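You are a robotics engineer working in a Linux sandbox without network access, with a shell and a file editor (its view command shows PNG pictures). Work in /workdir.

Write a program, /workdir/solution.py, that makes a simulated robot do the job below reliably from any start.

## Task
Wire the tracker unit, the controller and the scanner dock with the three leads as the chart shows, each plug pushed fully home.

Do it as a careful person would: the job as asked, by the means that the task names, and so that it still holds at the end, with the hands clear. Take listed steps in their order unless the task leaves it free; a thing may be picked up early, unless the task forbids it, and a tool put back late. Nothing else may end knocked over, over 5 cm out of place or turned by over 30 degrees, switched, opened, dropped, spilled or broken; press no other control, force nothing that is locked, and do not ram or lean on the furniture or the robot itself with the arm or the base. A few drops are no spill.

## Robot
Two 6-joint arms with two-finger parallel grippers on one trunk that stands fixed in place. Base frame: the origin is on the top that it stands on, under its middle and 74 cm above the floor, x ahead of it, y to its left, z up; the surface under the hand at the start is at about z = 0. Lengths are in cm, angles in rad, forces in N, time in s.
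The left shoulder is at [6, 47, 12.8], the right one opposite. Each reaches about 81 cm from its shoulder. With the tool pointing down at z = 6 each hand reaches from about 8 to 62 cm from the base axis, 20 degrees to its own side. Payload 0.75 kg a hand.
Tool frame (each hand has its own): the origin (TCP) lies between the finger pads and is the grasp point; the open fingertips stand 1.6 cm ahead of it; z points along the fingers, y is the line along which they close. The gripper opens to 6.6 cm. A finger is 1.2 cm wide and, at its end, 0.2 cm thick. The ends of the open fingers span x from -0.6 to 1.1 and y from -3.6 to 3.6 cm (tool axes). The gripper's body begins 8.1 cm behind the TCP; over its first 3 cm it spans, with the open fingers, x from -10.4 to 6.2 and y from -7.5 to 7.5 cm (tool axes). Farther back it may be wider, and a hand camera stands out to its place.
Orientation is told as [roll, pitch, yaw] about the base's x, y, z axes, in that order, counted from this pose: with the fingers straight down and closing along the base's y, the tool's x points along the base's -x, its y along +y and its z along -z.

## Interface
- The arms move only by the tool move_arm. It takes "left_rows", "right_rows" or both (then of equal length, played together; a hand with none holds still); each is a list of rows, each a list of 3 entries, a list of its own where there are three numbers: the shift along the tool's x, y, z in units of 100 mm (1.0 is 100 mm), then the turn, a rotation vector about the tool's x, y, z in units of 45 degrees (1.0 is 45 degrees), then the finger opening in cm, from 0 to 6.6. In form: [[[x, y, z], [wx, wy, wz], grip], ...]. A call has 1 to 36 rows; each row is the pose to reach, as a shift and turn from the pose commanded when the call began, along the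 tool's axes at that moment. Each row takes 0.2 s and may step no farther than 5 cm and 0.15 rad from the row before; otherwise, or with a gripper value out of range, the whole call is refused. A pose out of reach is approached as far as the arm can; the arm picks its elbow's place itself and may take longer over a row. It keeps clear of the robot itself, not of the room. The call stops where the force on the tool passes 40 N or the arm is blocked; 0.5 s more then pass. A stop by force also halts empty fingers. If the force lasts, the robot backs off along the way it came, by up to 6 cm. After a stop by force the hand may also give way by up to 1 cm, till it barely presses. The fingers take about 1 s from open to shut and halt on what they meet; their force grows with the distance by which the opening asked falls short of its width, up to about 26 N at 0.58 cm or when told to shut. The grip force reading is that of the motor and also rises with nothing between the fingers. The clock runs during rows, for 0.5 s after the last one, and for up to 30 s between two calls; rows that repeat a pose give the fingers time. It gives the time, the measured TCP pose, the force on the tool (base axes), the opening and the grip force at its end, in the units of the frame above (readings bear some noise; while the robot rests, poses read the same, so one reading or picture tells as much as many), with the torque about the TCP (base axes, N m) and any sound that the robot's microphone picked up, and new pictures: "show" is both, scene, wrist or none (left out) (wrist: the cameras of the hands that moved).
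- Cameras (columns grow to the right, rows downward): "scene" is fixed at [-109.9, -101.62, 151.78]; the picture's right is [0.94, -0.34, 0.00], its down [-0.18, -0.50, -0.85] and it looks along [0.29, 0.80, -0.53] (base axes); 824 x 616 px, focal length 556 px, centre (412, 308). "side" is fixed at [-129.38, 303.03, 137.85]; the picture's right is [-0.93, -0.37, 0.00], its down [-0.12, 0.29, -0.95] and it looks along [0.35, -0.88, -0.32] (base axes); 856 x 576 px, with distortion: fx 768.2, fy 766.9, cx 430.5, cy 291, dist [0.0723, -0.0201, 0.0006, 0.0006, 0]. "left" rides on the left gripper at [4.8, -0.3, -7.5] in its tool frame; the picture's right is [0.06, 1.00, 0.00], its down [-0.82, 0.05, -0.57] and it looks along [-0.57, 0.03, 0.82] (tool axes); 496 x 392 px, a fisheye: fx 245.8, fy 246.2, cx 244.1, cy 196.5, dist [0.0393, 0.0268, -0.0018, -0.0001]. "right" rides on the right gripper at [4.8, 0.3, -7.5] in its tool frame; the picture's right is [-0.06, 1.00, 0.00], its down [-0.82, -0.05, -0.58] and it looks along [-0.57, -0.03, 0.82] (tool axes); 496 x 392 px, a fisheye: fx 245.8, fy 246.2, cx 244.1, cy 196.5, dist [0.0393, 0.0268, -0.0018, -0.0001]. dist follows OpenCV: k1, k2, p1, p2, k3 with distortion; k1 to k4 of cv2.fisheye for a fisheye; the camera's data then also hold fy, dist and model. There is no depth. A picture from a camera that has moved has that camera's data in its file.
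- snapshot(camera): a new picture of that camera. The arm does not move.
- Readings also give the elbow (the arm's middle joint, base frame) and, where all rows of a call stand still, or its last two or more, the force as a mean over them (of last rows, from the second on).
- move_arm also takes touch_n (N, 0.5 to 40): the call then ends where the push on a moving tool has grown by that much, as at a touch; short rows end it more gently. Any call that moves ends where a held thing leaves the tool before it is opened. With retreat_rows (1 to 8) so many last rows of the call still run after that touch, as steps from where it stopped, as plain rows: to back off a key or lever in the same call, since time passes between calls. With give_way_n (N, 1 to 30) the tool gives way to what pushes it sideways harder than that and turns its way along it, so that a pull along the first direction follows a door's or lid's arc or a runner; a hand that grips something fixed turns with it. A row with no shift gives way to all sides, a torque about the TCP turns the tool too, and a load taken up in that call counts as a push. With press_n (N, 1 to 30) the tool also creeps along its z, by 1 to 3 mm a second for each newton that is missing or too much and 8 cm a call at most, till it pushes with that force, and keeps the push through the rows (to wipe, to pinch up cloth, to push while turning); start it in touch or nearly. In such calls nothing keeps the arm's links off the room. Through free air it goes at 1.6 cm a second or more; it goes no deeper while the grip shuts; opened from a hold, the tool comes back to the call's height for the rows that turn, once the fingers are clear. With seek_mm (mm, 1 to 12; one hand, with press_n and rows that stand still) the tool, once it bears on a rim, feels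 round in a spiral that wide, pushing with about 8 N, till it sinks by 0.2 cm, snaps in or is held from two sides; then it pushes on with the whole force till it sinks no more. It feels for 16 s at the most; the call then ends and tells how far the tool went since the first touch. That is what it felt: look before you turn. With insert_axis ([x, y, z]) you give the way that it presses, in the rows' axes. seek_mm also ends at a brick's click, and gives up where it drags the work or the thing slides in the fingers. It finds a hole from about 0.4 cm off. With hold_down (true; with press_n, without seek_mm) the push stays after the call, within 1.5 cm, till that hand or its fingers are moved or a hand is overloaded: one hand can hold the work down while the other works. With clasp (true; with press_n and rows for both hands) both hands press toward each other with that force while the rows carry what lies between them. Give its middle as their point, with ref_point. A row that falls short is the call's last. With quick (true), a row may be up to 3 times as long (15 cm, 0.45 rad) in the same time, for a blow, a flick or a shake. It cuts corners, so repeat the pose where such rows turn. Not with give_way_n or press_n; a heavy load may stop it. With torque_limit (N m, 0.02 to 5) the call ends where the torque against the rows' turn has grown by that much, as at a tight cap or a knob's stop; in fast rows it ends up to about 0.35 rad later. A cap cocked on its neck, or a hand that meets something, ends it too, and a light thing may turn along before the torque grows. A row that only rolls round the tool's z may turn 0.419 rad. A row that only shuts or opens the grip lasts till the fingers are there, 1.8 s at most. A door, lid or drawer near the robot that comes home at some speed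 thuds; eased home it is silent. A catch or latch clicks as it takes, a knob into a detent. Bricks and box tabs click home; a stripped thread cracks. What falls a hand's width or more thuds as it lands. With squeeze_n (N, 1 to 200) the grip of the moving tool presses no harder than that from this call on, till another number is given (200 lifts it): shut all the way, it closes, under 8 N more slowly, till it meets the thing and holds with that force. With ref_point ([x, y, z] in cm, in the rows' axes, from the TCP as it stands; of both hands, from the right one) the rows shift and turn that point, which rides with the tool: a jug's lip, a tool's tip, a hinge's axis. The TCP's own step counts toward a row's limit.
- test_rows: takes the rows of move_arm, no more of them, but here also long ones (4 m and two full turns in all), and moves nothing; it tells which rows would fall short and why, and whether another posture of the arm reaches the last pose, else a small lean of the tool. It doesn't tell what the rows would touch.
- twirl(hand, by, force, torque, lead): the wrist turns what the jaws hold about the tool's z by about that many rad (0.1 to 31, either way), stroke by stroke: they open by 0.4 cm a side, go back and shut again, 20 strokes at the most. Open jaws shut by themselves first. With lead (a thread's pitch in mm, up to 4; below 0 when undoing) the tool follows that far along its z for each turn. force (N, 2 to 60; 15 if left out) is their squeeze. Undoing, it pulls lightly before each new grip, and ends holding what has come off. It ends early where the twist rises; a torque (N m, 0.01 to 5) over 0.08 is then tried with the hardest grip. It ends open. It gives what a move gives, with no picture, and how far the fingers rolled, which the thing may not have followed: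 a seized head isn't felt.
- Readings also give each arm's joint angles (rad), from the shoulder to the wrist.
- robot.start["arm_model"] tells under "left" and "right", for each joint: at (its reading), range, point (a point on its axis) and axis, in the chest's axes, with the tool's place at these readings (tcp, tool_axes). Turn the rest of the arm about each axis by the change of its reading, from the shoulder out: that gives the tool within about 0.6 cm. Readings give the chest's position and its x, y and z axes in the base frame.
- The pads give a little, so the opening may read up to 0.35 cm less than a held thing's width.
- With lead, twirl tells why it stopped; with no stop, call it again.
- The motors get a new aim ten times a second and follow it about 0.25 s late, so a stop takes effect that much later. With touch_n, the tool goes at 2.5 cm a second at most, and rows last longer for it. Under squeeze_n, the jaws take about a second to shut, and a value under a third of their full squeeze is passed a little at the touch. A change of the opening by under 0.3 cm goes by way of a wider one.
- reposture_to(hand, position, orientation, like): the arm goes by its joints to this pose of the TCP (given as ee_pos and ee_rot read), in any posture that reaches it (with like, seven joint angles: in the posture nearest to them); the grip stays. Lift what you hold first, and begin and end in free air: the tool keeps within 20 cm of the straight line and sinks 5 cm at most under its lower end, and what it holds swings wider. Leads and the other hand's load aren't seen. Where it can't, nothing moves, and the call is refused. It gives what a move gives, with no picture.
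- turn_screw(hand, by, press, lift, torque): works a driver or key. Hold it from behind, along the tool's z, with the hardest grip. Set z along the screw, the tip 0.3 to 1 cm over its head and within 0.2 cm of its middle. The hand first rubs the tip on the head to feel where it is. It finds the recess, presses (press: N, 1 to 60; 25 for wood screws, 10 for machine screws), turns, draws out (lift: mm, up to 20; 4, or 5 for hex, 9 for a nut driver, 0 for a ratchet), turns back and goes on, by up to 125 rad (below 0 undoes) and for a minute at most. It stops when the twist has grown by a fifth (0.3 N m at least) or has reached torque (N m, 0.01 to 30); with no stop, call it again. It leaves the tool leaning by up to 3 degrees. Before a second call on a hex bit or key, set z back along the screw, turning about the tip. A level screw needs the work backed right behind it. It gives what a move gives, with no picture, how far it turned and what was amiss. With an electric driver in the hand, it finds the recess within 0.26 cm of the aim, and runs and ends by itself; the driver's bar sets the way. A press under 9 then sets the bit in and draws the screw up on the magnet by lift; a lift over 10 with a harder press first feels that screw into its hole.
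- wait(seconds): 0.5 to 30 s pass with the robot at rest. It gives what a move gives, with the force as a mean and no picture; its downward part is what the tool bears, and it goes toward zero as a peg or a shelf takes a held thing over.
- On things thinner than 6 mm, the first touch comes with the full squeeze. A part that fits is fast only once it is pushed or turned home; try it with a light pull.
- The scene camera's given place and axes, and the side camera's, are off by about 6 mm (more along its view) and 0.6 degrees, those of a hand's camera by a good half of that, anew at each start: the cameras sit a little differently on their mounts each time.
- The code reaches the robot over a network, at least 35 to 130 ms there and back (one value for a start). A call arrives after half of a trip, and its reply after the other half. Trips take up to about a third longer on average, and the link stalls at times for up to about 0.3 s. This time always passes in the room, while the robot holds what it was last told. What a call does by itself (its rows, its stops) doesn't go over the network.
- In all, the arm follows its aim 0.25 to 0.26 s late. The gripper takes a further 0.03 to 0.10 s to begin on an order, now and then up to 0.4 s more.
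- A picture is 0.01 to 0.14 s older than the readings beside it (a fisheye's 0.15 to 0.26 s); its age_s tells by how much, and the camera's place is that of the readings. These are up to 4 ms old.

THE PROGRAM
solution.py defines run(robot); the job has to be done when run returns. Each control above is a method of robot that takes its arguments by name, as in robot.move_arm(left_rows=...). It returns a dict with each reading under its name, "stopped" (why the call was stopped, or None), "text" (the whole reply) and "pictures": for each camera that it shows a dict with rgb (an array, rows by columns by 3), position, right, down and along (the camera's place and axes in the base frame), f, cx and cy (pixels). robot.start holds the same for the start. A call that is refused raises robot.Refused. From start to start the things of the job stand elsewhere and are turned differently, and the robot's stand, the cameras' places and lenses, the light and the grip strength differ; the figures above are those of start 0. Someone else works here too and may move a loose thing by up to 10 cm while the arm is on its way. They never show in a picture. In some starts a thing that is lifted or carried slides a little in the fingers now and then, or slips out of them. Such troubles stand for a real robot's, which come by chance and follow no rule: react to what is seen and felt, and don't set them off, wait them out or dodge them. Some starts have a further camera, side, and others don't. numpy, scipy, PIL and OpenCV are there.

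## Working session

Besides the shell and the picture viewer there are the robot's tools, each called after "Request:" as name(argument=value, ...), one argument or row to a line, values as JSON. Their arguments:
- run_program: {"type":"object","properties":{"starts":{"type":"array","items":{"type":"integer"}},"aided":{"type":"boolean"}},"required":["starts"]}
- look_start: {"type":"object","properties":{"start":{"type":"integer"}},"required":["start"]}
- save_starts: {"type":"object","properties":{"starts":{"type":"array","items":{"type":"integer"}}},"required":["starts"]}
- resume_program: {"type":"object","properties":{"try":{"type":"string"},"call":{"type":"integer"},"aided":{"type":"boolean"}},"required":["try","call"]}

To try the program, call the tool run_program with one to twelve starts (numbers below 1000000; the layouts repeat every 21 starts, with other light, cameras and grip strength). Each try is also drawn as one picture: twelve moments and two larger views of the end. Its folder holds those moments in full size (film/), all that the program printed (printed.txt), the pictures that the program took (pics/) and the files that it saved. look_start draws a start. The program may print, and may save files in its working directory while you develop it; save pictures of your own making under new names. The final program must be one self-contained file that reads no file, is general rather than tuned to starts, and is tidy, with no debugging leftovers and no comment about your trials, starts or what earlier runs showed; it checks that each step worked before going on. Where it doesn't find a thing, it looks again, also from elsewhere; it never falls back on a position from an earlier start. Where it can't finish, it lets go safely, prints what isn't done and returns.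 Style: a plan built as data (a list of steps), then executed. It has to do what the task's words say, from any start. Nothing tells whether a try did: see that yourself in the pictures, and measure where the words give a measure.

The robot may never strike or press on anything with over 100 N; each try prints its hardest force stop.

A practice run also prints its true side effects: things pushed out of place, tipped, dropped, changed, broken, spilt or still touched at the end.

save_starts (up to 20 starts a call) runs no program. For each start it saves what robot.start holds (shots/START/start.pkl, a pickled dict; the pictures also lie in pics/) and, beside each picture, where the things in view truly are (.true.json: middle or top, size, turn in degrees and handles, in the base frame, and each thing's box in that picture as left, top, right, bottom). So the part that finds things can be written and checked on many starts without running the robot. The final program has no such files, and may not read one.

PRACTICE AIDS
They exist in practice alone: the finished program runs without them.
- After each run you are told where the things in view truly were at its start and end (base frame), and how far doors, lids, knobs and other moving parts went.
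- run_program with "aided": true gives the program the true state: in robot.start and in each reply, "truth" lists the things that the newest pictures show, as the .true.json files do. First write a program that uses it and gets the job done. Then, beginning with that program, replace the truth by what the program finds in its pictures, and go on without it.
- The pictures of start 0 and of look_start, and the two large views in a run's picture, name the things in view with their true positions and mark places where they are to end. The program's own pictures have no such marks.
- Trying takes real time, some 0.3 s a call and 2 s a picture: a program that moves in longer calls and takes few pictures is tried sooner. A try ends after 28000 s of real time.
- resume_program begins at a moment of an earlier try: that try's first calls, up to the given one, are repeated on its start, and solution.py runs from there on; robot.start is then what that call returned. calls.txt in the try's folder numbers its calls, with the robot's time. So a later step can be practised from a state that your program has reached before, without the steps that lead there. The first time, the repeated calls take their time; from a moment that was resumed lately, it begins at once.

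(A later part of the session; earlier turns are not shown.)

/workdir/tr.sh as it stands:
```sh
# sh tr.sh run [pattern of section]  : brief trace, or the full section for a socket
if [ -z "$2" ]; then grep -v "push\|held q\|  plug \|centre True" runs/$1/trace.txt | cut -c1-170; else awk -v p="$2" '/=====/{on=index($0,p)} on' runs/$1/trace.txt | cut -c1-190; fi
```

Request:
run_program(
  starts=[2,3,4,12,13,14,17,19,20,11],
)

```text
start 2: the program ran to its end; ended at 645 s after 460 calls; force stops 0; side effects: none; picture: runs/020_start2/film.png
truly, at the start (base frame, cm): blue lead middle [7.3, 8.1, 0.3]; blue plug middle [12.7, 21.8, 0.8], turned -76.0 degrees; blue plug middle [18.4, -1.5, 0.8], turned -76.0 degrees; green lead middle [9.3, -27.1, 0.3]; green plug middle [13.8, -13.7, 0.8], turned -73.0 degrees; green plug middle [20.6, -35.7, 0.8], turned -73.0 degrees; yellow lead middle [3.3, -4.7, 0.3]; yellow plug middle [18.6, 32.4, 0.8], turned -90.0 degrees; yellow plug middle [19.2, -41.6, 0.8], turned -89.0 degrees; lead carton middle [59.0, -47.0, 3.5], turned -96.0 degrees
truly, at the end (base frame, cm): blue lead middle [18.7, 10.5, 3.3]; blue plug middle [27.0, 22.5, 5.0], turned -90.0 degrees; blue plug middle [27.0, -1.5, 5.0], turned -90.0 degrees; green lead middle [17.4, -24.0, 3.5]; green plug middle [26.9, -15.5, 5.0], turned -90.0 degrees; green plug middle [26.9, -32.5, 5.0], turned -90.0 degrees; yellow lead middle [10.2, -5.0, 1.2]; yellow plug middle [27.9, 30.0, 5.0], turned -90.0 degrees; yellow plug middle [27.9, -40.0, 5.0], turned -90.0 degrees; lead carton middle [59.0, -47.0, 3.5], turned -96.0 degrees
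all three leads are connected

start 3: the program ran to its end; ended at 682 s after 451 calls; force stops 0; side effects: none; picture: runs/020_start3/film.png
truly, at the start (base frame, cm): blue lead middle [9.1, 21.7, 0.3]; blue plug middle [13.9, 35.6, 0.8], turned -73.0 degrees; blue plug middle [20.8, 12.6, 0.8], turned -73.0 degrees; green lead middle [2.1, -6.5, 0.5]; green plug middle [6.7, 7.1, 0.8], turned -71.0 degrees; green plug middle [13.4, -14.8, 0.8], turned -72.0 degrees; yellow lead middle [5.3, 5.0, 0.3]; yellow plug middle [22.4, 41.2, 0.8], turned -93.0 degrees; yellow plug middle [19.1, -32.7, 0.8], turned -97.0 degrees; wiring chart middle [59.2, 3.4, 13.3], turned -91.0 degrees
truly, at the end (base frame, cm): blue lead middle [18.9, 20.5, 2.9]; blue plug middle [27.0, 32.5, 5.0], turned -90.0 degrees; blue plug middle [27.0, 8.5, 5.0], turned -90.0 degrees; green lead middle [17.8, -13.9, 2.4]; green plug middle [26.8, -5.5, 4.9], turned -89.0 degrees; green plug middle [26.9, -22.5, 5.0], turned -90.0 degrees; yellow lead middle [9.8, 4.9, 1.3]; yellow plug middle [27.9, 40.0, 5.0], turned -90.0 degrees; yellow plug middle [27.9, -30.0, 5.0], turned -90.0 degrees; lead carton middle [59.0, -37.0, 3.5], turned -96.0 degrees
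all three leads are connected

start 4: the program ran to its end; ended at 782 s after 541 calls; force stops 0; side effects: none; picture: runs/020_start4/film.png
truly, at the start (base frame, cm): blue lead middle [8.9, 16.0, 0.3]; blue plug middle [18.4, 27.0, 0.8], turned -95.0 degrees; blue plug middle [16.3, 3.1, 0.8], turned -95.0 degrees; green lead middle [0.2, -5.3, 0.5]; green plug middle [5.4, 7.9, 0.8], turned -76.0 degrees; green plug middle [11.1, -14.4, 0.8], turned -75.0 degrees; yellow lead middle [6.3, 2.6, 0.3]; yellow plug middle [23.1, 39.0, 0.8], turned -92.0 degrees; yellow plug middle [20.6, -34.9, 0.8], turned -92.0 degrees; wiring chart middle [59.7, 14.9, 13.3], turned -87.0 degrees; lead carton middle [59.0, -37.0, 3.5], turned -96.0 degrees
truly, at the end (base frame, cm): blue lead middle [18.7, 20.7, 3.3]; blue plug middle [27.0, 32.5, 4.9], turned -90.0 degrees; blue plug middle [27.0, 8.5, 5.0], turned -90.0 degrees; green lead middle [17.5, -13.9, 3.3]; green plug middle [26.9, -5.5, 5.0], turned -91.0 degrees; green plug middle [26.9, -22.5, 5.0], turned -91.0 degrees; yellow lead middle [10.3, 3.8, 1.3]; yellow plug middle [27.9, 40.0, 5.0], turned -90.0 degrees; yellow plug middle [27.9, -30.0, 5.0], turned -90.0 degrees; lead carton middle [59.0, -37.0, 3.5], turned -96.0 degrees; wiring chart middle [59.7, 14.9, 13.3], turned -87.0 degrees
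connect SENSOR: the left hand does not reach that far
connect POWER: the left hand does not reach that far
while lifting the hand: the left hand does not reach that far
connect CAMERA: the left hand does not reach that far
all three leads are connected

start 12: the program ran to its end; ended at 781 s after 501 calls; force stops 0; side effects: none; picture: runs/020_start12/film.png
truly, at the start (base frame, cm): blue lead middle [9.3, 24.6, 0.3]; blue plug middle [22.6, 31.0, 0.8], turned -119.0 degrees; blue plug middle [11.0, 10.0, 0.8], turned -119.0 degrees; green lead middle [8.9, -8.6, 0.3]; green plug middle [18.4, 1.9, 0.8], turned -96.0 degrees; green plug middle [15.8, -21.0, 0.8], turned -96.0 degrees; yellow lead middle [0.5, 0.3, 0.3]; yellow plug middle [17.3, 36.7, 0.8], turned -92.0 degrees; yellow plug middle [14.8, -37.3, 0.8], turned -92.0 degrees; wiring chart middle [56.8, 4.7, 13.3], turned -89.0 degrees; lead carton middle [59.0, -37.0, 3.5], turned -96.0 degrees
truly, at the end (base frame, cm): blue lead middle [18.7, 20.5, 3.4]; blue plug middle [27.0, 32.5, 5.0], turned -90.0 degrees; blue plug middle [27.0, 8.5, 5.0], turned -90.0 degrees; green lead middle [17.6, -13.9, 3.1]; green plug middle [26.9, -5.5, 5.0], turned -90.0 degrees; green plug middle [26.9, -22.5, 5.0], turned -90.0 degrees; yellow lead middle [10.0, 4.4, 1.4]; yellow plug middle [27.9, 40.0, 5.0], turned -91.0 degrees; yellow plug middle [27.9, -30.0, 5.0], turned -90.0 degrees; lead carton middle [59.0, -37.0, 3.5], turned -96.0 degrees
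connect SYNC: the left hand does not reach that far
all three leads are connected

start 13: the program ran to its end; ended at 696 s after 480 calls; force stops 0; side effects: none; picture: runs/020_start13/film.png
truly, at the start (base frame, cm): blue lead middle [11.2, 12.8, 0.3]; blue plug middle [23.3, 21.2, 0.8], turned -110.0 degrees; blue plug middle [15.2, -1.4, 0.8], turned -110.0 degrees; green lead middle [9.3, -17.9, 0.3]; green plug middle [21.8, -11.2, 0.8], turned -116.0 degrees; green plug middle [11.7, -31.9, 0.8], turned -116.0 degrees; yellow lead middle [4.2, -6.4, 0.3]; yellow plug middle [18.8, 31.0, 0.8], turned -89.0 degrees; yellow plug middle [20.7, -43.0, 0.8], turned -89.0 degrees; lead carton middle [59.0, -47.0, 3.5], turned -96.0 degrees
truly, at the end (base frame, cm): blue lead middle [18.7, 10.5, 3.2]; blue plug middle [27.0, 22.5, 4.9], turned -90.0 degrees; blue plug middle [27.0, -1.5, 5.0], turned -90.0 degrees; green lead middle [17.7, -23.8, 2.6]; green plug middle [26.9, -15.5, 5.0], turned -90.0 degrees; green plug middle [26.8, -32.5, 4.9], turned -89.0 degrees; yellow lead middle [9.9, -5.2, 1.5]; yellow plug middle [27.9, 30.0, 5.0], turned -90.0 degrees; yellow plug middle [27.9, -40.0, 5.0], turned -90.0 degrees; lead carton middle [59.0, -47.0, 3.5], turned -96.0 degrees
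all three leads are connected

start 14: the program ran to its end; ended at 719 s after 503 calls; force stops 0; side effects: none; picture: runs/020_start14/film.png
truly, at the start (base frame, cm): blue lead middle [9.5, 19.9, 0.3]; blue plug middle [19.9, 30.3, 0.8], turned -100.0 degrees; blue plug middle [15.9, 6.6, 0.8], turned -100.0 degrees; green lead middle [15.6, -10.3, 0.3]; green plug middle [23.4, 1.5, 0.8], turned -88.0 degrees; green plug middle [24.3, -21.5, 0.8], turned -88.0 degrees; yellow lead middle [2.6, 4.4, 0.3]; yellow plug middle [20.9, 40.1, 0.8], turned -94.0 degrees; yellow plug middle [15.3, -33.7, 0.8], turned -94.0 degrees; wiring chart middle [59.8, 0.9, 13.3], turned -90.0 degrees; lead carton middle [59.0, -37.0, 3.5], turned -96.0 degrees
truly, at the end (base frame, cm): blue lead middle [18.7, 20.5, 3.3]; blue plug middle [27.0, 32.5, 4.9], turned -90.0 degrees; blue plug middle [27.0, 8.5, 5.0], turned -90.0 degrees; green lead middle [17.6, -13.9, 3.1]; green plug middle [26.9, -5.5, 5.0], turned -90.0 degrees; green plug middle [26.9, -22.5, 5.0], turned -90.0 degrees; yellow lead middle [10.1, 5.4, 1.3]; yellow plug middle [27.9, 40.0, 5.0], turned -90.0 degrees; yellow plug middle [27.9, -30.0, 5.0], turned -90.0 degrees; lead carton middle [59.0, -37.0, 3.5], turned -96.0 degrees
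connect CAMERA: the plug has shifted in the fingers
all three leads are connected

start 17: the program ran to its end; ended at 2088 s after 2630 calls; force stops 0; side effects: none; picture: runs/020_start17/film.png
truly, at the start (base frame, cm): blue lead middle [12.3, 12.6, 0.3]; blue plug middle [23.1, 22.6, 0.8], turned -102.0 degrees; blue plug middle [18.2, -0.9, 0.8], turned -102.0 degrees; green lead middle [7.5, -19.5, 0.3]; green plug middle [16.9, -8.9, 0.8], turned -96.0 degrees; green plug middle [14.5, -31.8, 0.8], turned -96.0 degrees; yellow lead middle [1.0, -1.8, 0.3]; yellow plug middle [13.8, 36.3, 0.8], turned -86.0 degrees; yellow plug middle [19.2, -37.5, 0.8], turned -86.0 degrees; lead carton middle [59.0, -47.0, 3.5], turned -96.0 degrees
truly, at the end (base frame, cm): blue lead middle [18.7, 10.5, 3.4]; blue plug middle [27.0, 22.5, 5.0], turned -90.0 degrees; blue plug middle [27.0, -1.5, 5.0], turned -90.0 degrees; green lead middle [17.5, -23.9, 3.2]; green plug middle [26.9, -15.5, 5.0], turned -90.0 degrees; green plug middle [26.9, -32.5, 5.0], turned -89.0 degrees; yellow lead middle [5.8, -4.0, 0.8]; yellow plug middle [13.7, 36.3, 0.8], turned -76.0 degrees; yellow plug middle [27.8, -40.0, 5.0], turned -90.0 degrees; lead carton middle [59.0, -47.0, 3.5], turned -96.0 degrees
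connect SYNC: the left hand does not reach that far
connect SYNC: no hand can take the plug where it lies
connect SYNC: no hand can take the plug where it lies
connect SYNC: no hand can take the plug where it lies
connect SYNC: no hand can take the plug where it lies
not connected: SYNC

start 19: the program ran to its end; ended at 688 s after 475 calls; force stops 0; side effects: none; picture: runs/020_start19/film.png
truly, at the start (base frame, cm): blue lead middle [12.4, 8.3, 0.3]; blue plug middle [17.9, 22.0, 0.8], turned -76.0 degrees; blue plug middle [23.5, -1.3, 0.8], turned -76.0 degrees; green lead middle [5.5, -24.3, 0.3]; green plug middle [6.9, -10.1, 0.8], turned -60.0 degrees; green plug middle [18.5, -30.1, 0.8], turned -60.0 degrees; yellow lead middle [0.6, -7.0, 0.2]; yellow plug middle [9.7, 32.0, 0.8], turned -80.0 degrees; yellow plug middle [22.1, -40.9, 0.8], turned -80.0 degrees
truly, at the end (base frame, cm): blue lead middle [18.7, 10.5, 3.0]; blue plug middle [27.0, 22.5, 4.9], turned -90.0 degrees; blue plug middle [27.0, -1.5, 4.9], turned -90.0 degrees; green lead middle [17.6, -24.0, 2.9]; green plug middle [26.9, -15.5, 5.0], turned -91.0 degrees; green plug middle [26.9, -32.5, 5.0], turned -90.0 degrees; yellow lead middle [10.2, -5.0, 1.2]; yellow plug middle [27.9, 30.0, 5.0], turned -90.0 degrees; yellow plug middle [27.9, -40.0, 5.0], turned -90.0 degrees; lead carton middle [59.0, -47.0, 3.5], turned -96.0 degrees
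all three leads are connected

start 20: the program ran to its end; ended at 704 s after 455 calls; force stops 0; side effects: none; picture: runs/020_start20/film.png
truly, at the start (base frame, cm): blue lead middle [6.2, 24.8, 0.3]; blue plug middle [19.3, 31.4, 0.8], turned -118.0 degrees; blue plug middle [8.1, 10.2, 0.8], turned -118.0 degrees; green lead middle [2.2, -6.5, 0.3]; green plug middle [12.3, 3.4, 0.8], turned -100.0 degrees; green plug middle [8.4, -19.3, 0.8], turned -100.0 degrees; yellow lead middle [15.5, 16.0, 0.5]; yellow plug middle [25.3, 51.9, 0.8], turned -95.0 degrees; yellow plug middle [18.9, -21.9, 0.8], turned -95.0 degrees; wiring chart middle [59.0, 9.5, 13.3], turned -96.0 degrees
truly, at the end (base frame, cm): blue lead middle [19.1, 20.6, 2.4]; blue plug middle [27.0, 32.5, 4.9], turned -90.0 degrees; blue plug middle [27.0, 8.5, 5.0], turned -90.0 degrees; green lead middle [17.5, -13.9, 3.1]; green plug middle [26.9, -5.5, 5.0], turned -91.0 degrees; green plug middle [26.9, -22.5, 5.0], turned -90.0 degrees; yellow lead middle [18.3, 6.3, 1.4]; yellow plug middle [27.9, 40.0, 5.0], turned -90.0 degrees; yellow plug middle [27.9, -30.0, 5.0], turned -90.0 degrees; lead carton middle [59.0, -37.0, 3.5], turned -96.0 degrees
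connect SYNC: the left hand does not reach that far
while laying the plug down: the left hand does not reach that far
all three leads are connected

start 11: the program ran to its end; ended at 629 s after 414 calls; force stops 0; side effects: none; picture: runs/020_start11/film.png
truly, at the start (base frame, cm): blue lead middle [7.9, 20.5, 0.3]; blue plug middle [10.7, 35.0, 0.8], turned -65.0 degrees; blue plug middle [20.6, 13.1, 0.8], turned -65.0 degrees; green lead middle [6.9, -9.7, 0.5]; green plug middle [13.6, 2.3, 0.9], turned -88.0 degrees; green plug middle [16.9, -20.4, 0.9], turned -87.0 degrees; yellow lead middle [11.4, -3.8, 0.3]; yellow plug middle [22.8, 34.4, 0.8], turned -85.0 degrees; yellow plug middle [31.4, -39.1, 0.8], turned -84.0 degrees; wiring chart middle [58.2, -0.2, 13.3], turned -81.0 degrees; lead carton middle [59.0, -37.0, 3.5], turned -96.0 degrees
truly, at the end (base frame, cm): blue lead middle [18.9, 20.4, 2.8]; blue plug middle [27.0, 32.5, 5.0], turned -90.0 degrees; blue plug middle [27.0, 8.5, 5.0], turned -90.0 degrees; green lead middle [17.8, -13.9, 2.6]; green plug middle [26.9, -5.5, 5.0], turned -90.0 degrees; green plug middle [26.9, -22.5, 5.0], turned -91.0 degrees; yellow lead middle [14.1, 5.3, 1.4]; yellow plug middle [27.9, 40.0, 5.0], turned -90.0 degrees; yellow plug middle [27.9, -30.0, 5.0], turned -90.0 degrees; lead carton middle [59.0, -37.0, 3.5], turned -96.0 degrees
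all three leads are connected
```

```bash
cd /workdir; sh tr.sh 020_start3 SENSOR; sh tr.sh 020_start13 POWER; sh tr.sh 020_start17 TRIGGER | tail -22
```

```text
  30 ===== connect SENSOR () {} t=62
  33   plug [ 7.87  8.31  0.29  0.    2.19 19.81] loc 167 tool [10.39  8.48 13.63 -1.58 10.48 -1.62]
  59  grasp left [ -0.   -17.19 -22.92] along -1.4 open 3.7 None
  61   plug [ 8.01  8.24  0.31 -0.   -0.   19.92] loc 109 tool [  6.36   7.54   8.13   0.7  -15.84  -3.3 ]
  64   plug [ 8.08  8.17  0.12  0.    0.22 19.83] loc 114 tool [  6.78   7.71   4.16  -0.03 -17.79  -2.92]
  68   centre True [ 8.14  8.12 -0.06  0.   -1.4  20.21] q 0.99 off [-0.07 -0.05 -0.02  0.29 -0.66  0.34] F [ 0.35 -3.47 -0.77]
  69   pinch 1.43
  71   held q 0.97 loc 110 pad [-1.25 -0.01  0.03] rot [-1.58  0.36] tip [-19.26  12.64  -3.98] [-2.32 -3.18] F [ 0.38  0.22 -3.22] 1.43
  74   held q 0.98 loc 104 pad [-1.24 -0.01  0.04] rot [-6.23  0.26] tip [-1.91  0.34  0.84] [-2.86 -0.27] F [-0.68  2.84  0.52] 1.43
  76   held q 1.00 loc 80 pad [-1.23 -0.01  0.04] rot [-6.13  0.26] tip [-1.28  0.01 -0.26] [0.19 0.18] F [-0.3   1.33 -1.  ] 1.43
  78   held q 1.00 loc 97 pad [-1.24 -0.01  0.06] rot [-5.87  0.21] tip [-0.71 -0.17  0.14] [ 0.34 -0.13] F [-0.71  1.26 -1.04] 1.43
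  80   held q 0.97 loc 91 pad [-1.24 -0.    0.06] rot [-5.82  0.17] tip [-0.61 -0.03  0.08] [ 0.06 -0.07] F [-1.11  3.28 -0.9 ] 1.43
  80  push [0.3 1.5] [[0.   0.08]]
  82   held q 1.00 loc 97 pad [-1.23 -0.    0.06] rot [-4.58 -0.02] tip [0.14 0.02 0.03] [ 1.26 -0.43] F [-3.53  5.06 -2.11] 1.43
  82  push [0.3 4.5] [[0.   0.08]]
  84   held q 1.00 loc 102 pad [-1.23 -0.    0.04] rot [-4.57 -0.04] tip [0.27 0.02 0.04] [ 1.38 -0.24] F [-6.03  3.9  -2.38] 1.43
  84  push [0.57 4.  ] [[0.02 0.04]]
  86   held q 1.00 loc 102 pad [-1.22  0.    0.04] rot [-4.28 -0.  ] tip [0.36 0.03 0.01] [0.9  0.17] F [-7.45  8.13 -3.58] 1.43
  86  push [0.66 7.  ] [[0.02 0.04]]
  88   held q 1.00 loc 106 pad [-1.21 -0.    0.03] rot [-4.2   0.04] tip [0.53 0.03 0.01] [-0.73  0.15] F [-8.91  0.47  0.14] 1.43
  88  push [0.83 7.3 ] [[0.02 0.04]]
  90   held q 1.00 loc 107 pad [-1.2  -0.    0.02] rot [-4.04  0.06] tip [0.55 0.02 0.02] [-2.27  0.15] F [-10.13   4.26  -2.07] 1.43
  90  push [ 0.85 10.3 ] [[0.02 0.04]]
  91    SOUND snap
  92   held q 1.00 loc 104 pad [-1.2  -0.    0.02] rot [-4.08  0.15] tip [0.92 0.05 0.03] [-2.29  0.5 ] F [-12.48   2.31   0.19] 1.43
  92  push [ 0.95 16.  ] [[0.02 0.04]]
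  94   held q 1.00 loc 106 pad [-1.18 -0.    0.02] rot [-2.59  0.22] tip [0.91 0.04 0.04] [-1.83  1.07] F [-20.09   4.99   1.76] 1.43
  94  push [0.91 0.  ] [[0.02 0.04]]
  96   held q 0.99 loc 104 pad [-1.17  0.    0.02] rot [-2.4   0.15] tip [0.89 0.03 0.04] [-2.68  0.26] F [ 0.04 -1.21  0.31] 1.43
  98   short 0.07 q 1.00 loc 112 [-0.07  0.01  0.   -0.78 -2.54  0.28]
 429 ===== check SENSOR
 431   short 0.14 q 1.00 loc 169 [-0.14  0.03  0.03  0.25  0.22 -0.21]
 128 ===== connect POWER () {} t=204
 130   plug [ 13.12 -32.57   0.48   0.     3.1   -8.34] loc 93 tool [ 14.96 -29.97  14.42   1.81  11.16   0.63]
 154  grasp right [-0.   28.65 22.92] along -1.7 open 4.9 [ 14.33 -24.45   0.34]
 156   plug [ 13.16 -32.67   0.34   0.     2.42  -8.13] loc 15 tool [ 12.36 -31.94   8.55   3.06  30.85  15.13]
 161   plug [ 13.11 -32.61   0.5    0.     1.48  -7.91] loc 0 tool [ 12.13 -32.18   4.17   0.64  31.42  15.31]
 165   centre True [ 13.12 -32.58   0.6    0.    -0.18  -7.76] q 1.00 off [-0.07 -0.   -0.    0.08 -2.02  0.07] F [-2.01 -3.02  0.24]
 166   pinch 1.44
 173   laid [ 12.2  -24.13  14.1    0.57  28.22   0.6 ] [ 0.16 -0.29 -2.74]
 175   plug [ 14.34 -24.36   0.37   0.     1.93  13.44] loc 69 tool [ 15.79 -24.61  13.98   0.27  11.73   0.63]
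 178  grasp right [  0.   -17.19   0.  ] along -1.7 open 4.0 None
 180   plug [ 14.53 -24.18   0.56   0.     0.31  13.29] loc 15 tool [ 13.19 -24.88   8.03  -1.27 -15.66  12.91]
 185   plug [ 14.53 -24.18   0.64  -0.    -0.44  13.29] loc 23 tool [ 13.   -24.5    4.87   0.32 -17.34  12.9 ]
 190   centre True [ 14.63 -24.14   0.7    0.    -0.47  13.09] q 1.00 off [-0.05  0.14  0.01  0.39  0.02 -0.22] F [0.69 1.27 2.16]
 191   pinch 1.44
 193   held q 1.00 loc 19 pad [-1.67  0.   -0.14] rot [0.11 0.83] tip [-12.79   7.85  -3.42] [ 0.54 12.56] F [ 0.28 -0.77 -3.41] 1.43
 196   held q 0.97 loc 69 pad [-1.66  0.   -0.16] rot [-0.06  0.87] tip [-2.44  0.49  0.36] [-0.   0.6] F [0.18 0.65 1.92] 1.43
 198   held q 0.99 loc 56 pad [-1.65  0.   -0.16] rot [0.22 0.78] tip [-1.1   0.03 -0.17] [0.64 0.07] F [-0.23 -0.05 -0.51] 1.43
 200   held q 1.00 loc 52 pad [-1.65  0.   -0.16] rot [0.04 0.64] tip [-0.54 -0.    0.18] [-0.19 -0.18] F [ 0.04  0.39 -0.67] 1.43
 200  push [0.3 1.5] [[0.   0.08]]
 202   held q 0.99 loc 51 pad [-1.64  0.   -0.17] rot [-1.72  0.47] tip [0.1  0.06 0.09] [-1.63 -0.29] F [-2.46 -0.41 -1.87] 1.43
 202  push [0.3 4.5] [[0.   0.08]]
 204   held q 1.00 loc 51 pad [-1.64  0.   -0.18] rot [-2.15  0.25] tip [0.2  0.05 0.08] [-2.03 -0.4 ] F [-4.54  0.87 -1.96] 1.44
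 204  push [0.3 8. ] [[0.   0.08]]
 206   held q 1.00 loc 53 pad [-1.63  0.   -0.18] rot [-1.98  0.28] tip [0.3  0.08 0.09] [-2.03 -0.31] F [-6.84  0.65 -3.53] 1.44
 206  push [0.6 4. ] [[0.08 0.09]]
 208   held q 1.00 loc 51 pad [-1.63  0.   -0.21] rot [-4.84 -0.18] tip [0.32 0.07 0.09] [-2.54 -0.48] F [-6.44 -1.   -2.08] 1.43
 208  push [0.62 7.  ] [[0.08 0.09]]
 210   held q 1.00 loc 50 pad [-1.62  0.   -0.23] rot [-6.15 -0.18] tip [0.35 0.12 0.11] [-3.97 -0.37] F [-7.4   0.64 -4.27] 1.43
 210  push [ 0.65 10.  ] [[0.08 0.09]]
 212   held q 1.00 loc 50 pad [-1.63  0.   -0.22] rot [-6.24 -0.13] tip [0.4  0.12 0.1 ] [-3.9 -0.6] F [-11.49   1.01  -3.77] 1.43
 212  push [ 0.7 13. ] [[0.08 0.09]]
 213    SOUND snap
 214   held q 1.00 loc 56 pad [-1.59 -0.   -0.21] rot [-4.04  0.28] tip [0.72 0.08 0.11] [-1.91  0.17] F [-9.83 -0.3  -4.84] 1.43
 214  push [ 0.95 16.  ] [[0.08 0.09]]
 216   held q 1.00 loc 56 pad [-1.58 -0.   -0.22] rot [-3.63  0.18] tip [0.86 0.06 0.06] [-1.22 -0.48] F [-16.87  -0.87  -3.21] 1.43
 216  push [ 0.95 19.  ] [[0.08 0.09]]
 218   held q 1.00 loc 56 pad [-1.58 -0.   -0.21] rot [-3.6   0.09] tip [0.89 0.02 0.04] [-0.98 -0.48] F [-19.8    1.14   1.54] 1.43
 218  push [0.89 0.  ] [[0.08 0.09]]
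 220   held q 1.00 loc 56 pad [-1.58 -0.   -0.21] rot [-3.57  0.09] tip [0.88 0.02 0.05] [-1.45 -0.3 ] F [ 0.79  0.55 -2.14] 1.43
 222   short 0.08 q 1.00 loc 62 [-0.08  0.01  0.02  0.26 -1.11 -0.38]
 464 ===== check POWER
 466   short 0.15 q 1.00 loc 96 [-0.15 -0.01  0.06 -0.06  0.16 -0.06]
 271  push [1.41 7.6 ] [[-0.02  0.09]]
 273   held q 0.88 loc 33 pad [-1.6   0.   -0.02] rot [0.41 0.15] tip [ 1.64 -0.02  0.13] [-0.44 -0.16] F [-4.62  0.11 -3.08] 1.41
 273  push [1.94 7.9 ] [[-0.02  0.09]]
 275   held q 0.89 loc 35 pad [-1.58 -0.   -0.04] rot [-0.93  0.26] tip [1.82 0.07 0.07] [-0.74 -0.45] F [-6.84  0.21 -5.67] 1.41
 275  push [2.12 8.2 ] [[-0.02  0.09]]
 277   held q 0.91 loc 34 pad [-1.57 -0.   -0.04] rot [-0.64  0.28] tip [1.88 0.07 0.08] [-0.56 -0.17] F [-8.44  0.35 -2.17] 1.41
 277  push [ 2.18 11.2 ] [[-0.02  0.09]]
 279   held q 0.89 loc 38 pad [-1.55 -0.   -0.05] rot [0.7  0.38] tip [2.14 0.08 0.05] [0.62 0.08] F [-7.95  1.43 -5.62] 1.41
 279  push [ 2.44 11.5 ] [[-0.02  0.09]]
 281   held q 0.89 loc 40 pad [-1.52 -0.01 -0.06] rot [1.29 0.43] tip [ 2.44  0.1  -0.02] [1.1  0.25] F [-8.66  1.74 -6.62] 1.41
 281  push [ 2.74 11.8 ] [[-0.02  0.09]]
 283   held q 0.88 loc 43 pad [-1.5  -0.01 -0.06] rot [1.15 0.39] tip [2.65 0.09 0.05] [0.77 0.09] F [-8.02  2.47 -5.7 ] 1.41
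 283  push [ 2.95 12.1 ] [[-0.02  0.09]]
 284    SOUND snap
 285   held q 0.91 loc 46 pad [-1.5  -0.   -0.06] rot [0.48 0.44] tip [2.85 0.1  0.01] [0.32 0.49] F [-10.13   0.29  -5.93] 1.41
 285  push [ 3. 16.] [[-0.02  0.09]]
 287   held q 0.87 loc 52 pad [-1.49 -0.   -0.04] rot [1.98 0.38] tip [2.91 0.06 0.01] [ 1.63 -0.22] F [-12.08   0.25  -9.41] 1.41
 287  push [2.91 0.  ] [[-0.02  0.09]]
 289   held q 0.88 loc 51 pad [-1.5  -0.   -0.04] rot [1.87 0.29] tip [ 2.92  0.08 -0.  ] [1.22 0.15] F [ 4.53  1.89 -4.25] 1.41
 291   short 0.09 q 1.00 loc 64 [-0.09  0.    0.06 -0.11  0.61  0.36]
2621 ===== check TRIGGER
2624   short 0.12 q 1.00 loc 71 [-0.12  0.01  0.06 -0.43  0.73  0.02]
```

```bash
cd /workdir; sh tr.sh 020_start4 | head -40;  sh tr.sh 020_start12 SYNC | head -30; sh tr.sh 020_start17 SYNC | head -30; sh tr.sh 020_start20 SYNC | head -30; sh tr.sh 020_start14 CAMERA | head -30
```

```text
  18 units [array([28.06, 36.05,  0.11]), array([28.15,  4.78,  0.23]), array([ 28.28, -26.47,   0.27])] [array([ 5.02, -0.07, -7.99]), array([ 4.91,  0.27, -7.86])]
  25 wiring {'SYNC': 'yellow', 'DATA': 'blue', 'CAMERA': 'blue', 'SENSOR': 'green', 'POWER': 'green', 'TRIGGER': 'yellow'}
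  34 search () {'DATA': array([19.34, 26.81, -3.9 ]), 'CAMERA': array([17.51,  2.72, -3.87]), 'SENSOR': array([ 6.49,  8.17, 13.71]), 'POWER': array([ 12.12, -14.27,  15.
  34 ===== connect SENSOR () {} t=67
  62  grasp left [ 0.   17.19  0.  ] along -1.7 open 4.0 [14.21 -9.78  0.23]
  71   pinch 1.44
  78     left hand out of reach, approached as far as the arm can: ro ... ed as far as the arm can: row 7 (row 7: the arm is stretched; short by 0.8 cm and 0.0 rad)
  78 ===== let_go SENSOR <run_path>.Trouble: the left hand does not reach that far
  80     left hand out of reach, approached as far as the arm can: ro ... ed as far as the arm can: row 1 (row 1: the arm is stretched; short by 0.9 cm and 0.0 rad)
  80 ===== connect POWER () {} t=124
  81     left hand out of reach, approached as far as the arm can: ro ... ed as far as the arm can: row 1 (row 1: the arm is stretched; short by 0.8 cm and 0.0 rad)
  81 ===== let_go POWER <run_path>.Trouble: the left hand does not reach that far
  83     left hand out of reach, approached as far as the arm can: ro ... ed as far as the arm can: row 1 (row 1: the arm is stretched; short by 1.0 cm and 0.0 rad)
  83 ===== connect CAMERA () {} t=127
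  84     left hand out of reach, approached as far as the arm can: ro ... ed as far as the arm can: row 1 (row 1: the arm is stretched; short by 0.9 cm and 0.0 rad)
  84 ===== let_go CAMERA <run_path>.Trouble: the left hand does not reach that far
  86     left hand out of reach, approached as far as the arm can: ro ...  as far as the arm can: row 1 (row 1: the arm is stretched; short by 1.8 cm and 0.017 rad)
  86 ===== connect SYNC () {} t=130
 119  grasp left [0.   5.73 0.  ] along -1.7 open 4.0 [22.09 21.79  0.11]
 132   pinch 1.46
 139   laid [20.73 21.34 14.27 -0.18  5.73  0.19] [-0.08 -0.37 -2.36]
 143  grasp left [  0.   -17.19   0.  ] along -1.7 open 4.0 None
 167   pinch 1.44
 203    SOUND snap
 210   short 0.08 q 0.99 loc 59 [-0.08  0.01  0.06 -1.47 -0.08 -0.43]
 211 ===== connect DATA () {} t=290
 216  grasp left [  0.   -17.19   0.  ] along -1.7 open 4.0 None
 231   pinch 1.7
 255    SOUND snap
 262   short -0.03 q 0.99 loc 50 [ 0.03  0.01 -0.07 -0.76 -1.59 -0.15]
 263 ===== connect TRIGGER () {} t=366
 269  grasp right [  0.   -17.19   0.  ] along -1.7 open 4.0 None
 278     right hand out of reach, approached as far as the arm can: r ... e arm can: row 2 (row 2: the arm would meet the robot's body; short by 0.5 cm and 0.0 rad)
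 279     right hand out of reach, approached as far as the arm can: r ... arm can: row 1 (row 1: the arm would meet the robot's body; short by 1.0 cm and 0.017 rad)
 280     right hand out of reach, approached as far as the arm can: r ... arm can: row 1 (row 1: the arm would meet the robot's body; short by 0.9 cm and 0.017 rad)
 282     right hand out of reach, approached as far as the arm can: r ... arm can: row 1 (row 1: the arm would meet the robot's body; short by 1.0 cm and 0.017 rad)
 283     right hand out of reach, approached as far as the arm can: r ... arm can: row 1 (row 1: the arm would meet the robot's body; short by 0.9 cm and 0.017 rad)
 284     right hand out of reach, approached as far as the arm can: r ... arm can: row 1 (row 1: the arm would meet the robot's body; short by 0.9 cm and 0.017 rad)
 286     right hand out of reach, approached as far as the arm can: r ... arm can: row 1 (row 1: the arm would meet the robot's body; short by 1.0 cm and 0.017 rad)
 287     right hand out of reach, approached as far as the arm can: r ... arm can: row 1 (row 1: the arm would meet the robot's body; short by 0.9 cm and 0.017 rad)
 173 ===== connect SYNC () {} t=292
 176   plug [17.6  36.77  0.52  0.    1.59 -1.67] loc 99 tool [20.38 35.25 13.98  1.42 11.22  0.55]
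 215  grasp left [  0.   -17.19 137.03] along -1.7 open 6.6 [20.25 26.04  0.06]
 217   plug [17.45 36.08  0.82 -0.    0.38 -0.98] loc 0 tool [ 16.2   36.83   8.66   1.41 -18.03 134.65]
 219     left hand out of reach, approached as far as the arm can: ro ... n: row 1 (row 1: joint 6 at its end (1 is at the shoulder); short by 1.2 cm and 0.017 rad)
 219 ===== let_go SYNC <run_path>.Trouble: the left hand does not reach that far
 392 ===== connect SYNC () {} t=594
 395   plug [17.58 36.79  0.57  0.    1.31  1.44] loc 75 tool [20.72 34.68 13.92  0.64 12.01  0.03]
 398  grasp left [  0.   -31.51 180.  ] along -1.7 open 2.9 [12.25 24.03  0.06]
 401   plug [18.04 35.72  1.27  0.   -0.03  1.21] loc 0 tool [  16.18   36.68    8.57   -0.8   -33.8  -179.27]
 405   plug [18.05 35.76  1.28  0.   -0.54  1.7 ] loc 0 tool [  16.72   35.66    5.38    0.04  -31.59 -178.34]
 409   centre True [18.14 35.82  1.31  0.   -1.23  2.05] q 0.88 off [ 0.07 -0.01 -0.09  0.3  -0.68  0.54] F [ 1.2  -1.06  1.23]
 410   pinch 1.45
 419   laid [  11.06   23.5    13.5     1.34  -31.51 -179.6 ] [-0.36  0.71 -2.37]
 421   plug [ 11.69  24.35   0.58   0.     2.45 -12.83] loc 78 tool [13.76 23.83 13.7  -1.63 10.87  0.17]
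 424  grasp left [  0.   -17.19   0.  ] along -1.7 open 4.0 None
 426   plug [ 11.98  24.35   0.51   0.     0.9  -13.1 ] loc 51 tool [ 10.33  24.31   8.44  -1.67 -16.08 -12.89]
 429   plug [ 11.91  24.32   0.49   0.     0.8  -13.19] loc 51 tool [ 10.14  24.66   4.73   0.16 -16.55 -13.68]
 433   centre True [ 11.99  24.3    0.41  -0.     0.13 -13.1 ] q 1.00 off [ 0.07  0.02  0.05  0.08 -0.91  0.22] F [ 0.2  -0.59  1.83]
 434   pinch 1.43
 436   held q 0.91 loc 0 pad [-1.92 -0.   -0.1 ] rot [-1.46  0.54] tip [-13.48 -16.5   -3.29] [ -0.48 -13.17] F [-0.35  0.39 -2.93] 1.43
 439   held q 0.98 loc 34 pad [-1.92 -0.   -0.09] rot [-1.61  0.41] tip [-1.68 -0.45 -0.22] [ 1.51 -0.66] F [ 0.45 -0.82  1.62] 1.43
 441   held q 0.98 loc 31 pad [-1.92 -0.   -0.09] rot [-1.55  0.4 ] tip [-1.25  0.12  0.12] [0.31 0.86] F [ 1.8   0.28 -0.46] 1.43
 443   held q 0.98 loc 32 pad [-1.92 -0.   -0.1 ] rot [-1.58  0.35] tip [-0.61 -0.04  0.13] [-0.03  0.42] F [ 1.44 -0.57 -0.27] 1.43
 443  push [0.3 1.5] [[0.   0.08]]
 445   held q 0.99 loc 25 pad [-1.91 -0.   -0.1 ] rot [-1.47  0.32] tip [0.24 0.04 0.04] [ 0.12 -0.6 ] F [-0.13  0.14 -0.97] 1.43
 445  push [0.54 4.  ] [[0.04 0.04]]
 447   held q 1.00 loc 23 pad [-1.9  -0.   -0.12] rot [-2.45 -0.05] tip [0.58 0.02 0.06] [-0.78 -0.8 ] F [-2.15 -0.51 -3.04] 1.43
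 447  push [0.88 4.3 ] [[0.04 0.04]]
 449   held q 1.00 loc 22 pad [-1.89 -0.   -0.12] rot [-1.73 -0.09] tip [ 0.9  -0.01  0.04] [-0.18 -0.49] F [-1.78 -0.04 -1.73] 1.43
 177 ===== connect SYNC () {} t=278
 179   plug [13.86 36.3   0.3  -0.   -0.95  4.62] loc 52 tool [17.61 32.19 13.82  0.71 11.58  0.6 ]
 188  grasp left [  0.    28.65 -42.97] along -0.7 open 6.6 [11.9  25.82 29.33]
 190   plug [13.88 36.07  0.39  0.    3.39  4.95] loc 33 tool [ 14.22  35.91   8.43   1.27  28.2  -38.66]
 192     left hand out of reach, approached as far as the arm can: ro ... arm can: row 1 (row 1: the arm would meet the robot's body; short by 0.9 cm and 0.017 rad)
 192 ===== let_go SYNC <run_path>.Trouble: the left hand does not reach that far
 373 ===== connect SYNC () {} t=539
 376   plug [13.73 36.38  0.3  -0.   -0.33 14.86] loc 53 tool [18.35 32.45 13.97  0.74 11.62  0.5 ]
 599  grasp left [  0.     5.73 -42.97] along 2.4 open 6.6 [15.9  25.87  0.68]
 601   plug [13.77 36.29  0.26  0.    2.89 13.93] loc 70 tool [ 16.14  37.21   8.32  -0.15   5.22 -28.01]
 603   plug [13.61 36.45  0.36  0.   -0.88 14.39] loc 61 tool [18.15 32.49 13.98 -0.29 10.99 -0.17]
 876  grasp left [  0.     5.73 -42.97] along 2.4 open 6.6 [15.9  25.87  0.68]
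 878   plug [13.87 36.23  0.32  0.    2.87 14.11] loc 70 tool [ 16.6   36.7    8.24   0.28   5.52 -28.61]
 880   plug [13.71 36.36  0.3   0.   -0.14 14.83] loc 51 tool [18.24 32.63 14.15  0.26 11.45  0.36]
1212 ===== let_go SYNC <run_path>.Trouble: no hand can take the plug where it lies
1213 ===== connect SYNC () {} t=1108
1215   plug [13.72 36.37  0.3  -0.   -1.36 14.73] loc 53 tool [18.26 32.49 13.97  0.2  11.71  0.27]
1548  grasp left [  0.     5.73 -42.97] along 2.4 open 6.6 [15.9  25.87  0.68]
1550   plug [13.89 36.3   0.25  0.    3.15 13.69] loc 71 tool [ 16.46  36.7    8.22   0.58   4.38 -28.46]
1552   plug [13.71 36.35  0.32  0.   -0.35 15.09] loc 53 tool [18.42 32.52 13.99  0.24 11.56  0.36]
1903 ===== let_go SYNC <run_path>.Trouble: no hand can take the plug where it lies
1904 ===== connect SYNC () {} t=1566
1906   plug [13.57 36.42  0.42  0.   -1.9  14.38] loc 61 tool [17.97 32.53 14.27 -0.55 10.9  -0.29]
2252 ===== let_go SYNC <run_path>.Trouble: no hand can take the plug where it lies
2253 ===== connect SYNC () {} t=1803
2255   plug [13.57 36.43  0.41  0.   -1.49 14.27] loc 63 tool [17.94 32.39 14.09 -0.56 11.29 -0.75]
2609 ===== let_go SYNC <run_path>.Trouble: no hand can take the plug where it lies
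2621 ===== check SYNC
 199 ===== connect SYNC () {} t=314
 208 search (0,) {'POWER': array([  9.64, -19.97,  -9.52]), 'SYNC': array([23.8 , 49.21,  0.68]), 'TRIGGER': array([ 19.58, -22.28,  -5.01])}
 211   plug [24.02 49.23  0.55  0.    1.91  0.18] loc 0 tool [25.29 49.12 13.95 -0.7  11.81 -0.11]
 218  grasp left [ -0.     5.73 -22.92] along -0.7 open 4.9 [14.39 25.61  0.16]
 220   plug [24.12 49.2   0.77  0.   -0.59  0.12] loc 0 tool [ 23.74  49.39   8.59  -0.98   7.47 -23.01]
 225   plug [24.08 49.18  0.8   0.   -1.3   0.54] loc 0 tool [ 23.68  49.     4.64  -0.09   5.67 -22.82]
 230   centre True [24.06 49.16  0.82  0.   -0.14  0.46] q 1.00 off [0.11 0.01 0.01 0.04 0.81 0.02] F [ 0.72 -0.91  1.91]
 231   pinch 1.43
 234     left hand out of reach, approached as far as the arm can: ro ... e arm can: row 2 (row 2: the arm would meet the robot's body; short by 0.5 cm and 0.0 rad)
 234 ===== let_go SYNC <run_path>.Trouble: the left hand does not reach that far
 235     left hand out of reach, approached as far as the arm can: ro ... e arm can: row 1 (row 1: the arm would meet the robot's body; short by 0.9 cm and 0.0 rad)
 349 ===== connect SYNC () {} t=535
 352   plug [20.76 50.58  0.47  0.    0.85  5.46] loc 0 tool [24.77 49.98 13.8   0.13 12.03  0.06]
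 355  grasp left [ 0.   28.65  0.  ] along -1.7 open 4.0 [12.39 23.6   0.16]
 357   plug [20.73 50.67  0.61  0.    0.71  5.24] loc 0 tool [20.03 50.41  8.3  -0.04 29.89  5.05]
 362   plug [20.76 50.54  0.63  0.   -0.48  5.22] loc 0 tool [19.75 50.59  4.26 -0.17 29.45  5.15]
 367   centre True [20.76 50.47  0.68  0.   -0.37  5.41] q 1.00 off [-0.04 -0.1  -0.    0.01  0.13  0.2 ] F [-2.61  0.18  0.72]
 368   pinch 1.44
 375   laid [11.32 23.56 13.93  0.24 29.34 -0.14] [ 0.03  0.25 -2.79]
 377   plug [ 12.31  23.2    0.61   0.     1.63 -14.56] loc 77 tool [13.87 23.57 14.04 -0.65 11.12 -0.19]
 379  grasp left [  0.   -17.19   0.  ] along -1.7 open 4.0 None
 381   plug [ 12.5   23.18   0.66   0.    -0.66 -14.72] loc 52 tool [ 10.86  23.41   8.8    0.46 -16.22 -14.59]
 384   plug [ 12.6   23.15   0.67   0.    -0.52 -14.95] loc 52 tool [ 10.86  23.48   4.81   0.25 -17.99 -15.5 ]
 387   centre True [ 12.55  23.12   0.63   0.    -0.99 -14.75] q 1.00 off [-0.04  0.08 -0.12  0.24 -0.34 -0.24] F [-0.66 -0.6   1.6 ]
 388   pinch 1.45
 390   held q 0.97 loc 16 pad [-1.66 -0.    0.11] rot [-0.31 -0.34] tip [-12.92 -17.36  -3.08] [ -1.12 -14.94] F [ 0.33  0.79 -3.24] 1.45
 393   held q 0.94 loc 36 pad [-1.7  -0.    0.13] rot [-1.   -0.26] tip [-2.11  0.11 -0.07] [-0.11  0.05] F [0.71 0.1  1.85] 1.45
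 395   held q 0.95 loc 35 pad [-1.68 -0.    0.12] rot [-0.91 -0.16] tip [-1.12 -0.1   0.06] [-0.06 -0.07] F [ 0.83  0.29 -0.08] 1.45
 397   held q 0.95 loc 32 pad [-1.68 -0.01  0.11] rot [-0.91 -0.08] tip [-0.65 -0.07  0.11] [ 0.16 -0.1 ] F [0.15 0.47 0.19] 1.45
 397  push [0.3 1.5] [[0.   0.08]]
  76 ===== connect CAMERA () {} t=136
  79   plug [17.82  6.34  0.58  0.   -0.63 -9.2 ] loc 131 tool [19.53  6.94 13.8  -0.48 10.91 -0.78]
  81  grasp left [  0.   -17.19   0.  ] along -1.7 open 4.0 None
  83   plug [17.95  6.37  0.58  0.   -1.22 -9.51] loc 114 tool [ 15.79   6.64   8.65   0.48 -17.94 -10.05]
  88   plug [17.94  6.34  0.57  0.   -1.46 -9.53] loc 97 tool [ 16.3    6.65   4.66   0.08 -18.88  -9.3 ]
  93   centre True [18.01  6.34  0.42  0.   -1.96 -9.28] q 1.00 off [-0.06  0.05 -0.03  0.11  0.05 -0.24] F [-0.28 -4.02 -1.25]
  94   pinch 1.68
  96   held q 1.00 loc 79 pad [-1.62 -0.    0.02] rot [ 0.43 -0.28] tip [-9.74 -2.25 -3.46] [-1.54 -9.68] F [-0.17  0.51 -3.06] 1.68
  99   held q 1.00 loc 71 pad [-1.51  0.01  0.49] rot [-18.49  -0.07] tip [-2.04 -0.01  0.89] [-17.7    0.13] F [ 0.34 -0.84  1.53] 1.68
 101   held q 1.00 loc 61 pad [-1.5   0.01  0.49] rot [-18.73  -0.07] tip [-1.23  0.04 -0.17] [-0.3 -0. ] F [ 0.61 -0.94 -0.57] 1.68
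 101 ===== let_go CAMERA <run_path>.Trouble: the plug has shifted in the fingers
 109   laid [19.63  8.59 13.76  0.27  1.68  0.59] [ 0.57  0.35 -2.4 ]
 432 ===== connect CAMERA () {} t=596
 435   plug [ 21.02   8.2    0.56  -0.     0.14 -14.83] loc 107 tool [22.39  8.41 13.76  0.79 10.82 -0.39]
 437  grasp left [  0.   -17.19   0.  ] along -1.7 open 4.0 None
 439   plug [ 21.11   8.17   0.62  -0.    -1.11 -14.62] loc 90 tool [ 19.     8.19   8.68   0.24 -16.71 -14.9 ]
 442   plug [ 21.15   8.2    0.63   0.    -1.57 -15.08] loc 81 tool [ 19.37   8.67   4.68  -0.12 -18.61 -15.01]
 445   centre True [ 21.15   8.18   0.56   0.    -1.75 -14.62] q 1.00 off [-0.09 -0.04 -0.13 -0.22  0.56 -0.03] F [ 0.62 -0.64  1.51]
 446   pinch 1.68
 448   held q 1.00 loc 45 pad [-1.61 -0.    0.  ] rot [0.88 0.31] tip [-6.63 -0.52 -3.36] [ -1.61 -14.75] F [ 0.19 -0.21 -2.81] 1.68
 451   held q 1.00 loc 78 pad [-1.6  -0.   -0.01] rot [0.78 0.3 ] tip [-2.16 -0.13  0.26] [ 0.21 -0.41] F [ 0.22 -0.45  1.55] 1.68
 453   held q 1.00 loc 81 pad [-1.6  -0.   -0.01] rot [0.85 0.26] tip [-1.31  0.05 -0.16] [0.34 0.07] F [-0.46  0.97 -0.66] 1.68
 455   held q 1.00 loc 81 pad [-1.6  -0.   -0.01] rot [0.95 0.33] tip [-0.65  0.12 -0.14] [0.11 0.28] F [-0.09  0.28 -0.74] 1.68
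 457   held q 1.00 loc 82 pad [-1.6  -0.   -0.01] rot [0.92 0.31] tip [-0.51  0.05 -0.03] [-0.07  0.  ] F [-0.17  0.76 -0.96] 1.68
 457  push [0.3 1.5] [[0. 0.]]
 459   held q 1.00 loc 85 pad [-1.6  -0.   -0.02] rot [-0.52  0.31] tip [0.17 0.06 0.  ] [-1.17 -0.03] F [-2.47  1.85 -3.08] 1.68
 459  push [0.3 4.5] [[0. 0.]]
 461   held q 1.00 loc 88 pad [-1.59 -0.   -0.02] rot [-0.45  0.33] tip [0.34 0.06 0.  ] [-1.04 -0.04] F [-5.3   3.2  -2.76] 1.68
 461  push [0.64 4.  ] [[0.06 0.  ]]
 463   held q 1.00 loc 94 pad [-1.59 -0.   -0.02] rot [-0.36  0.3 ] tip [0.58 0.04 0.  ] [ 0.34 -0.18] F [-4.62  1.9  -1.51] 1.68
```

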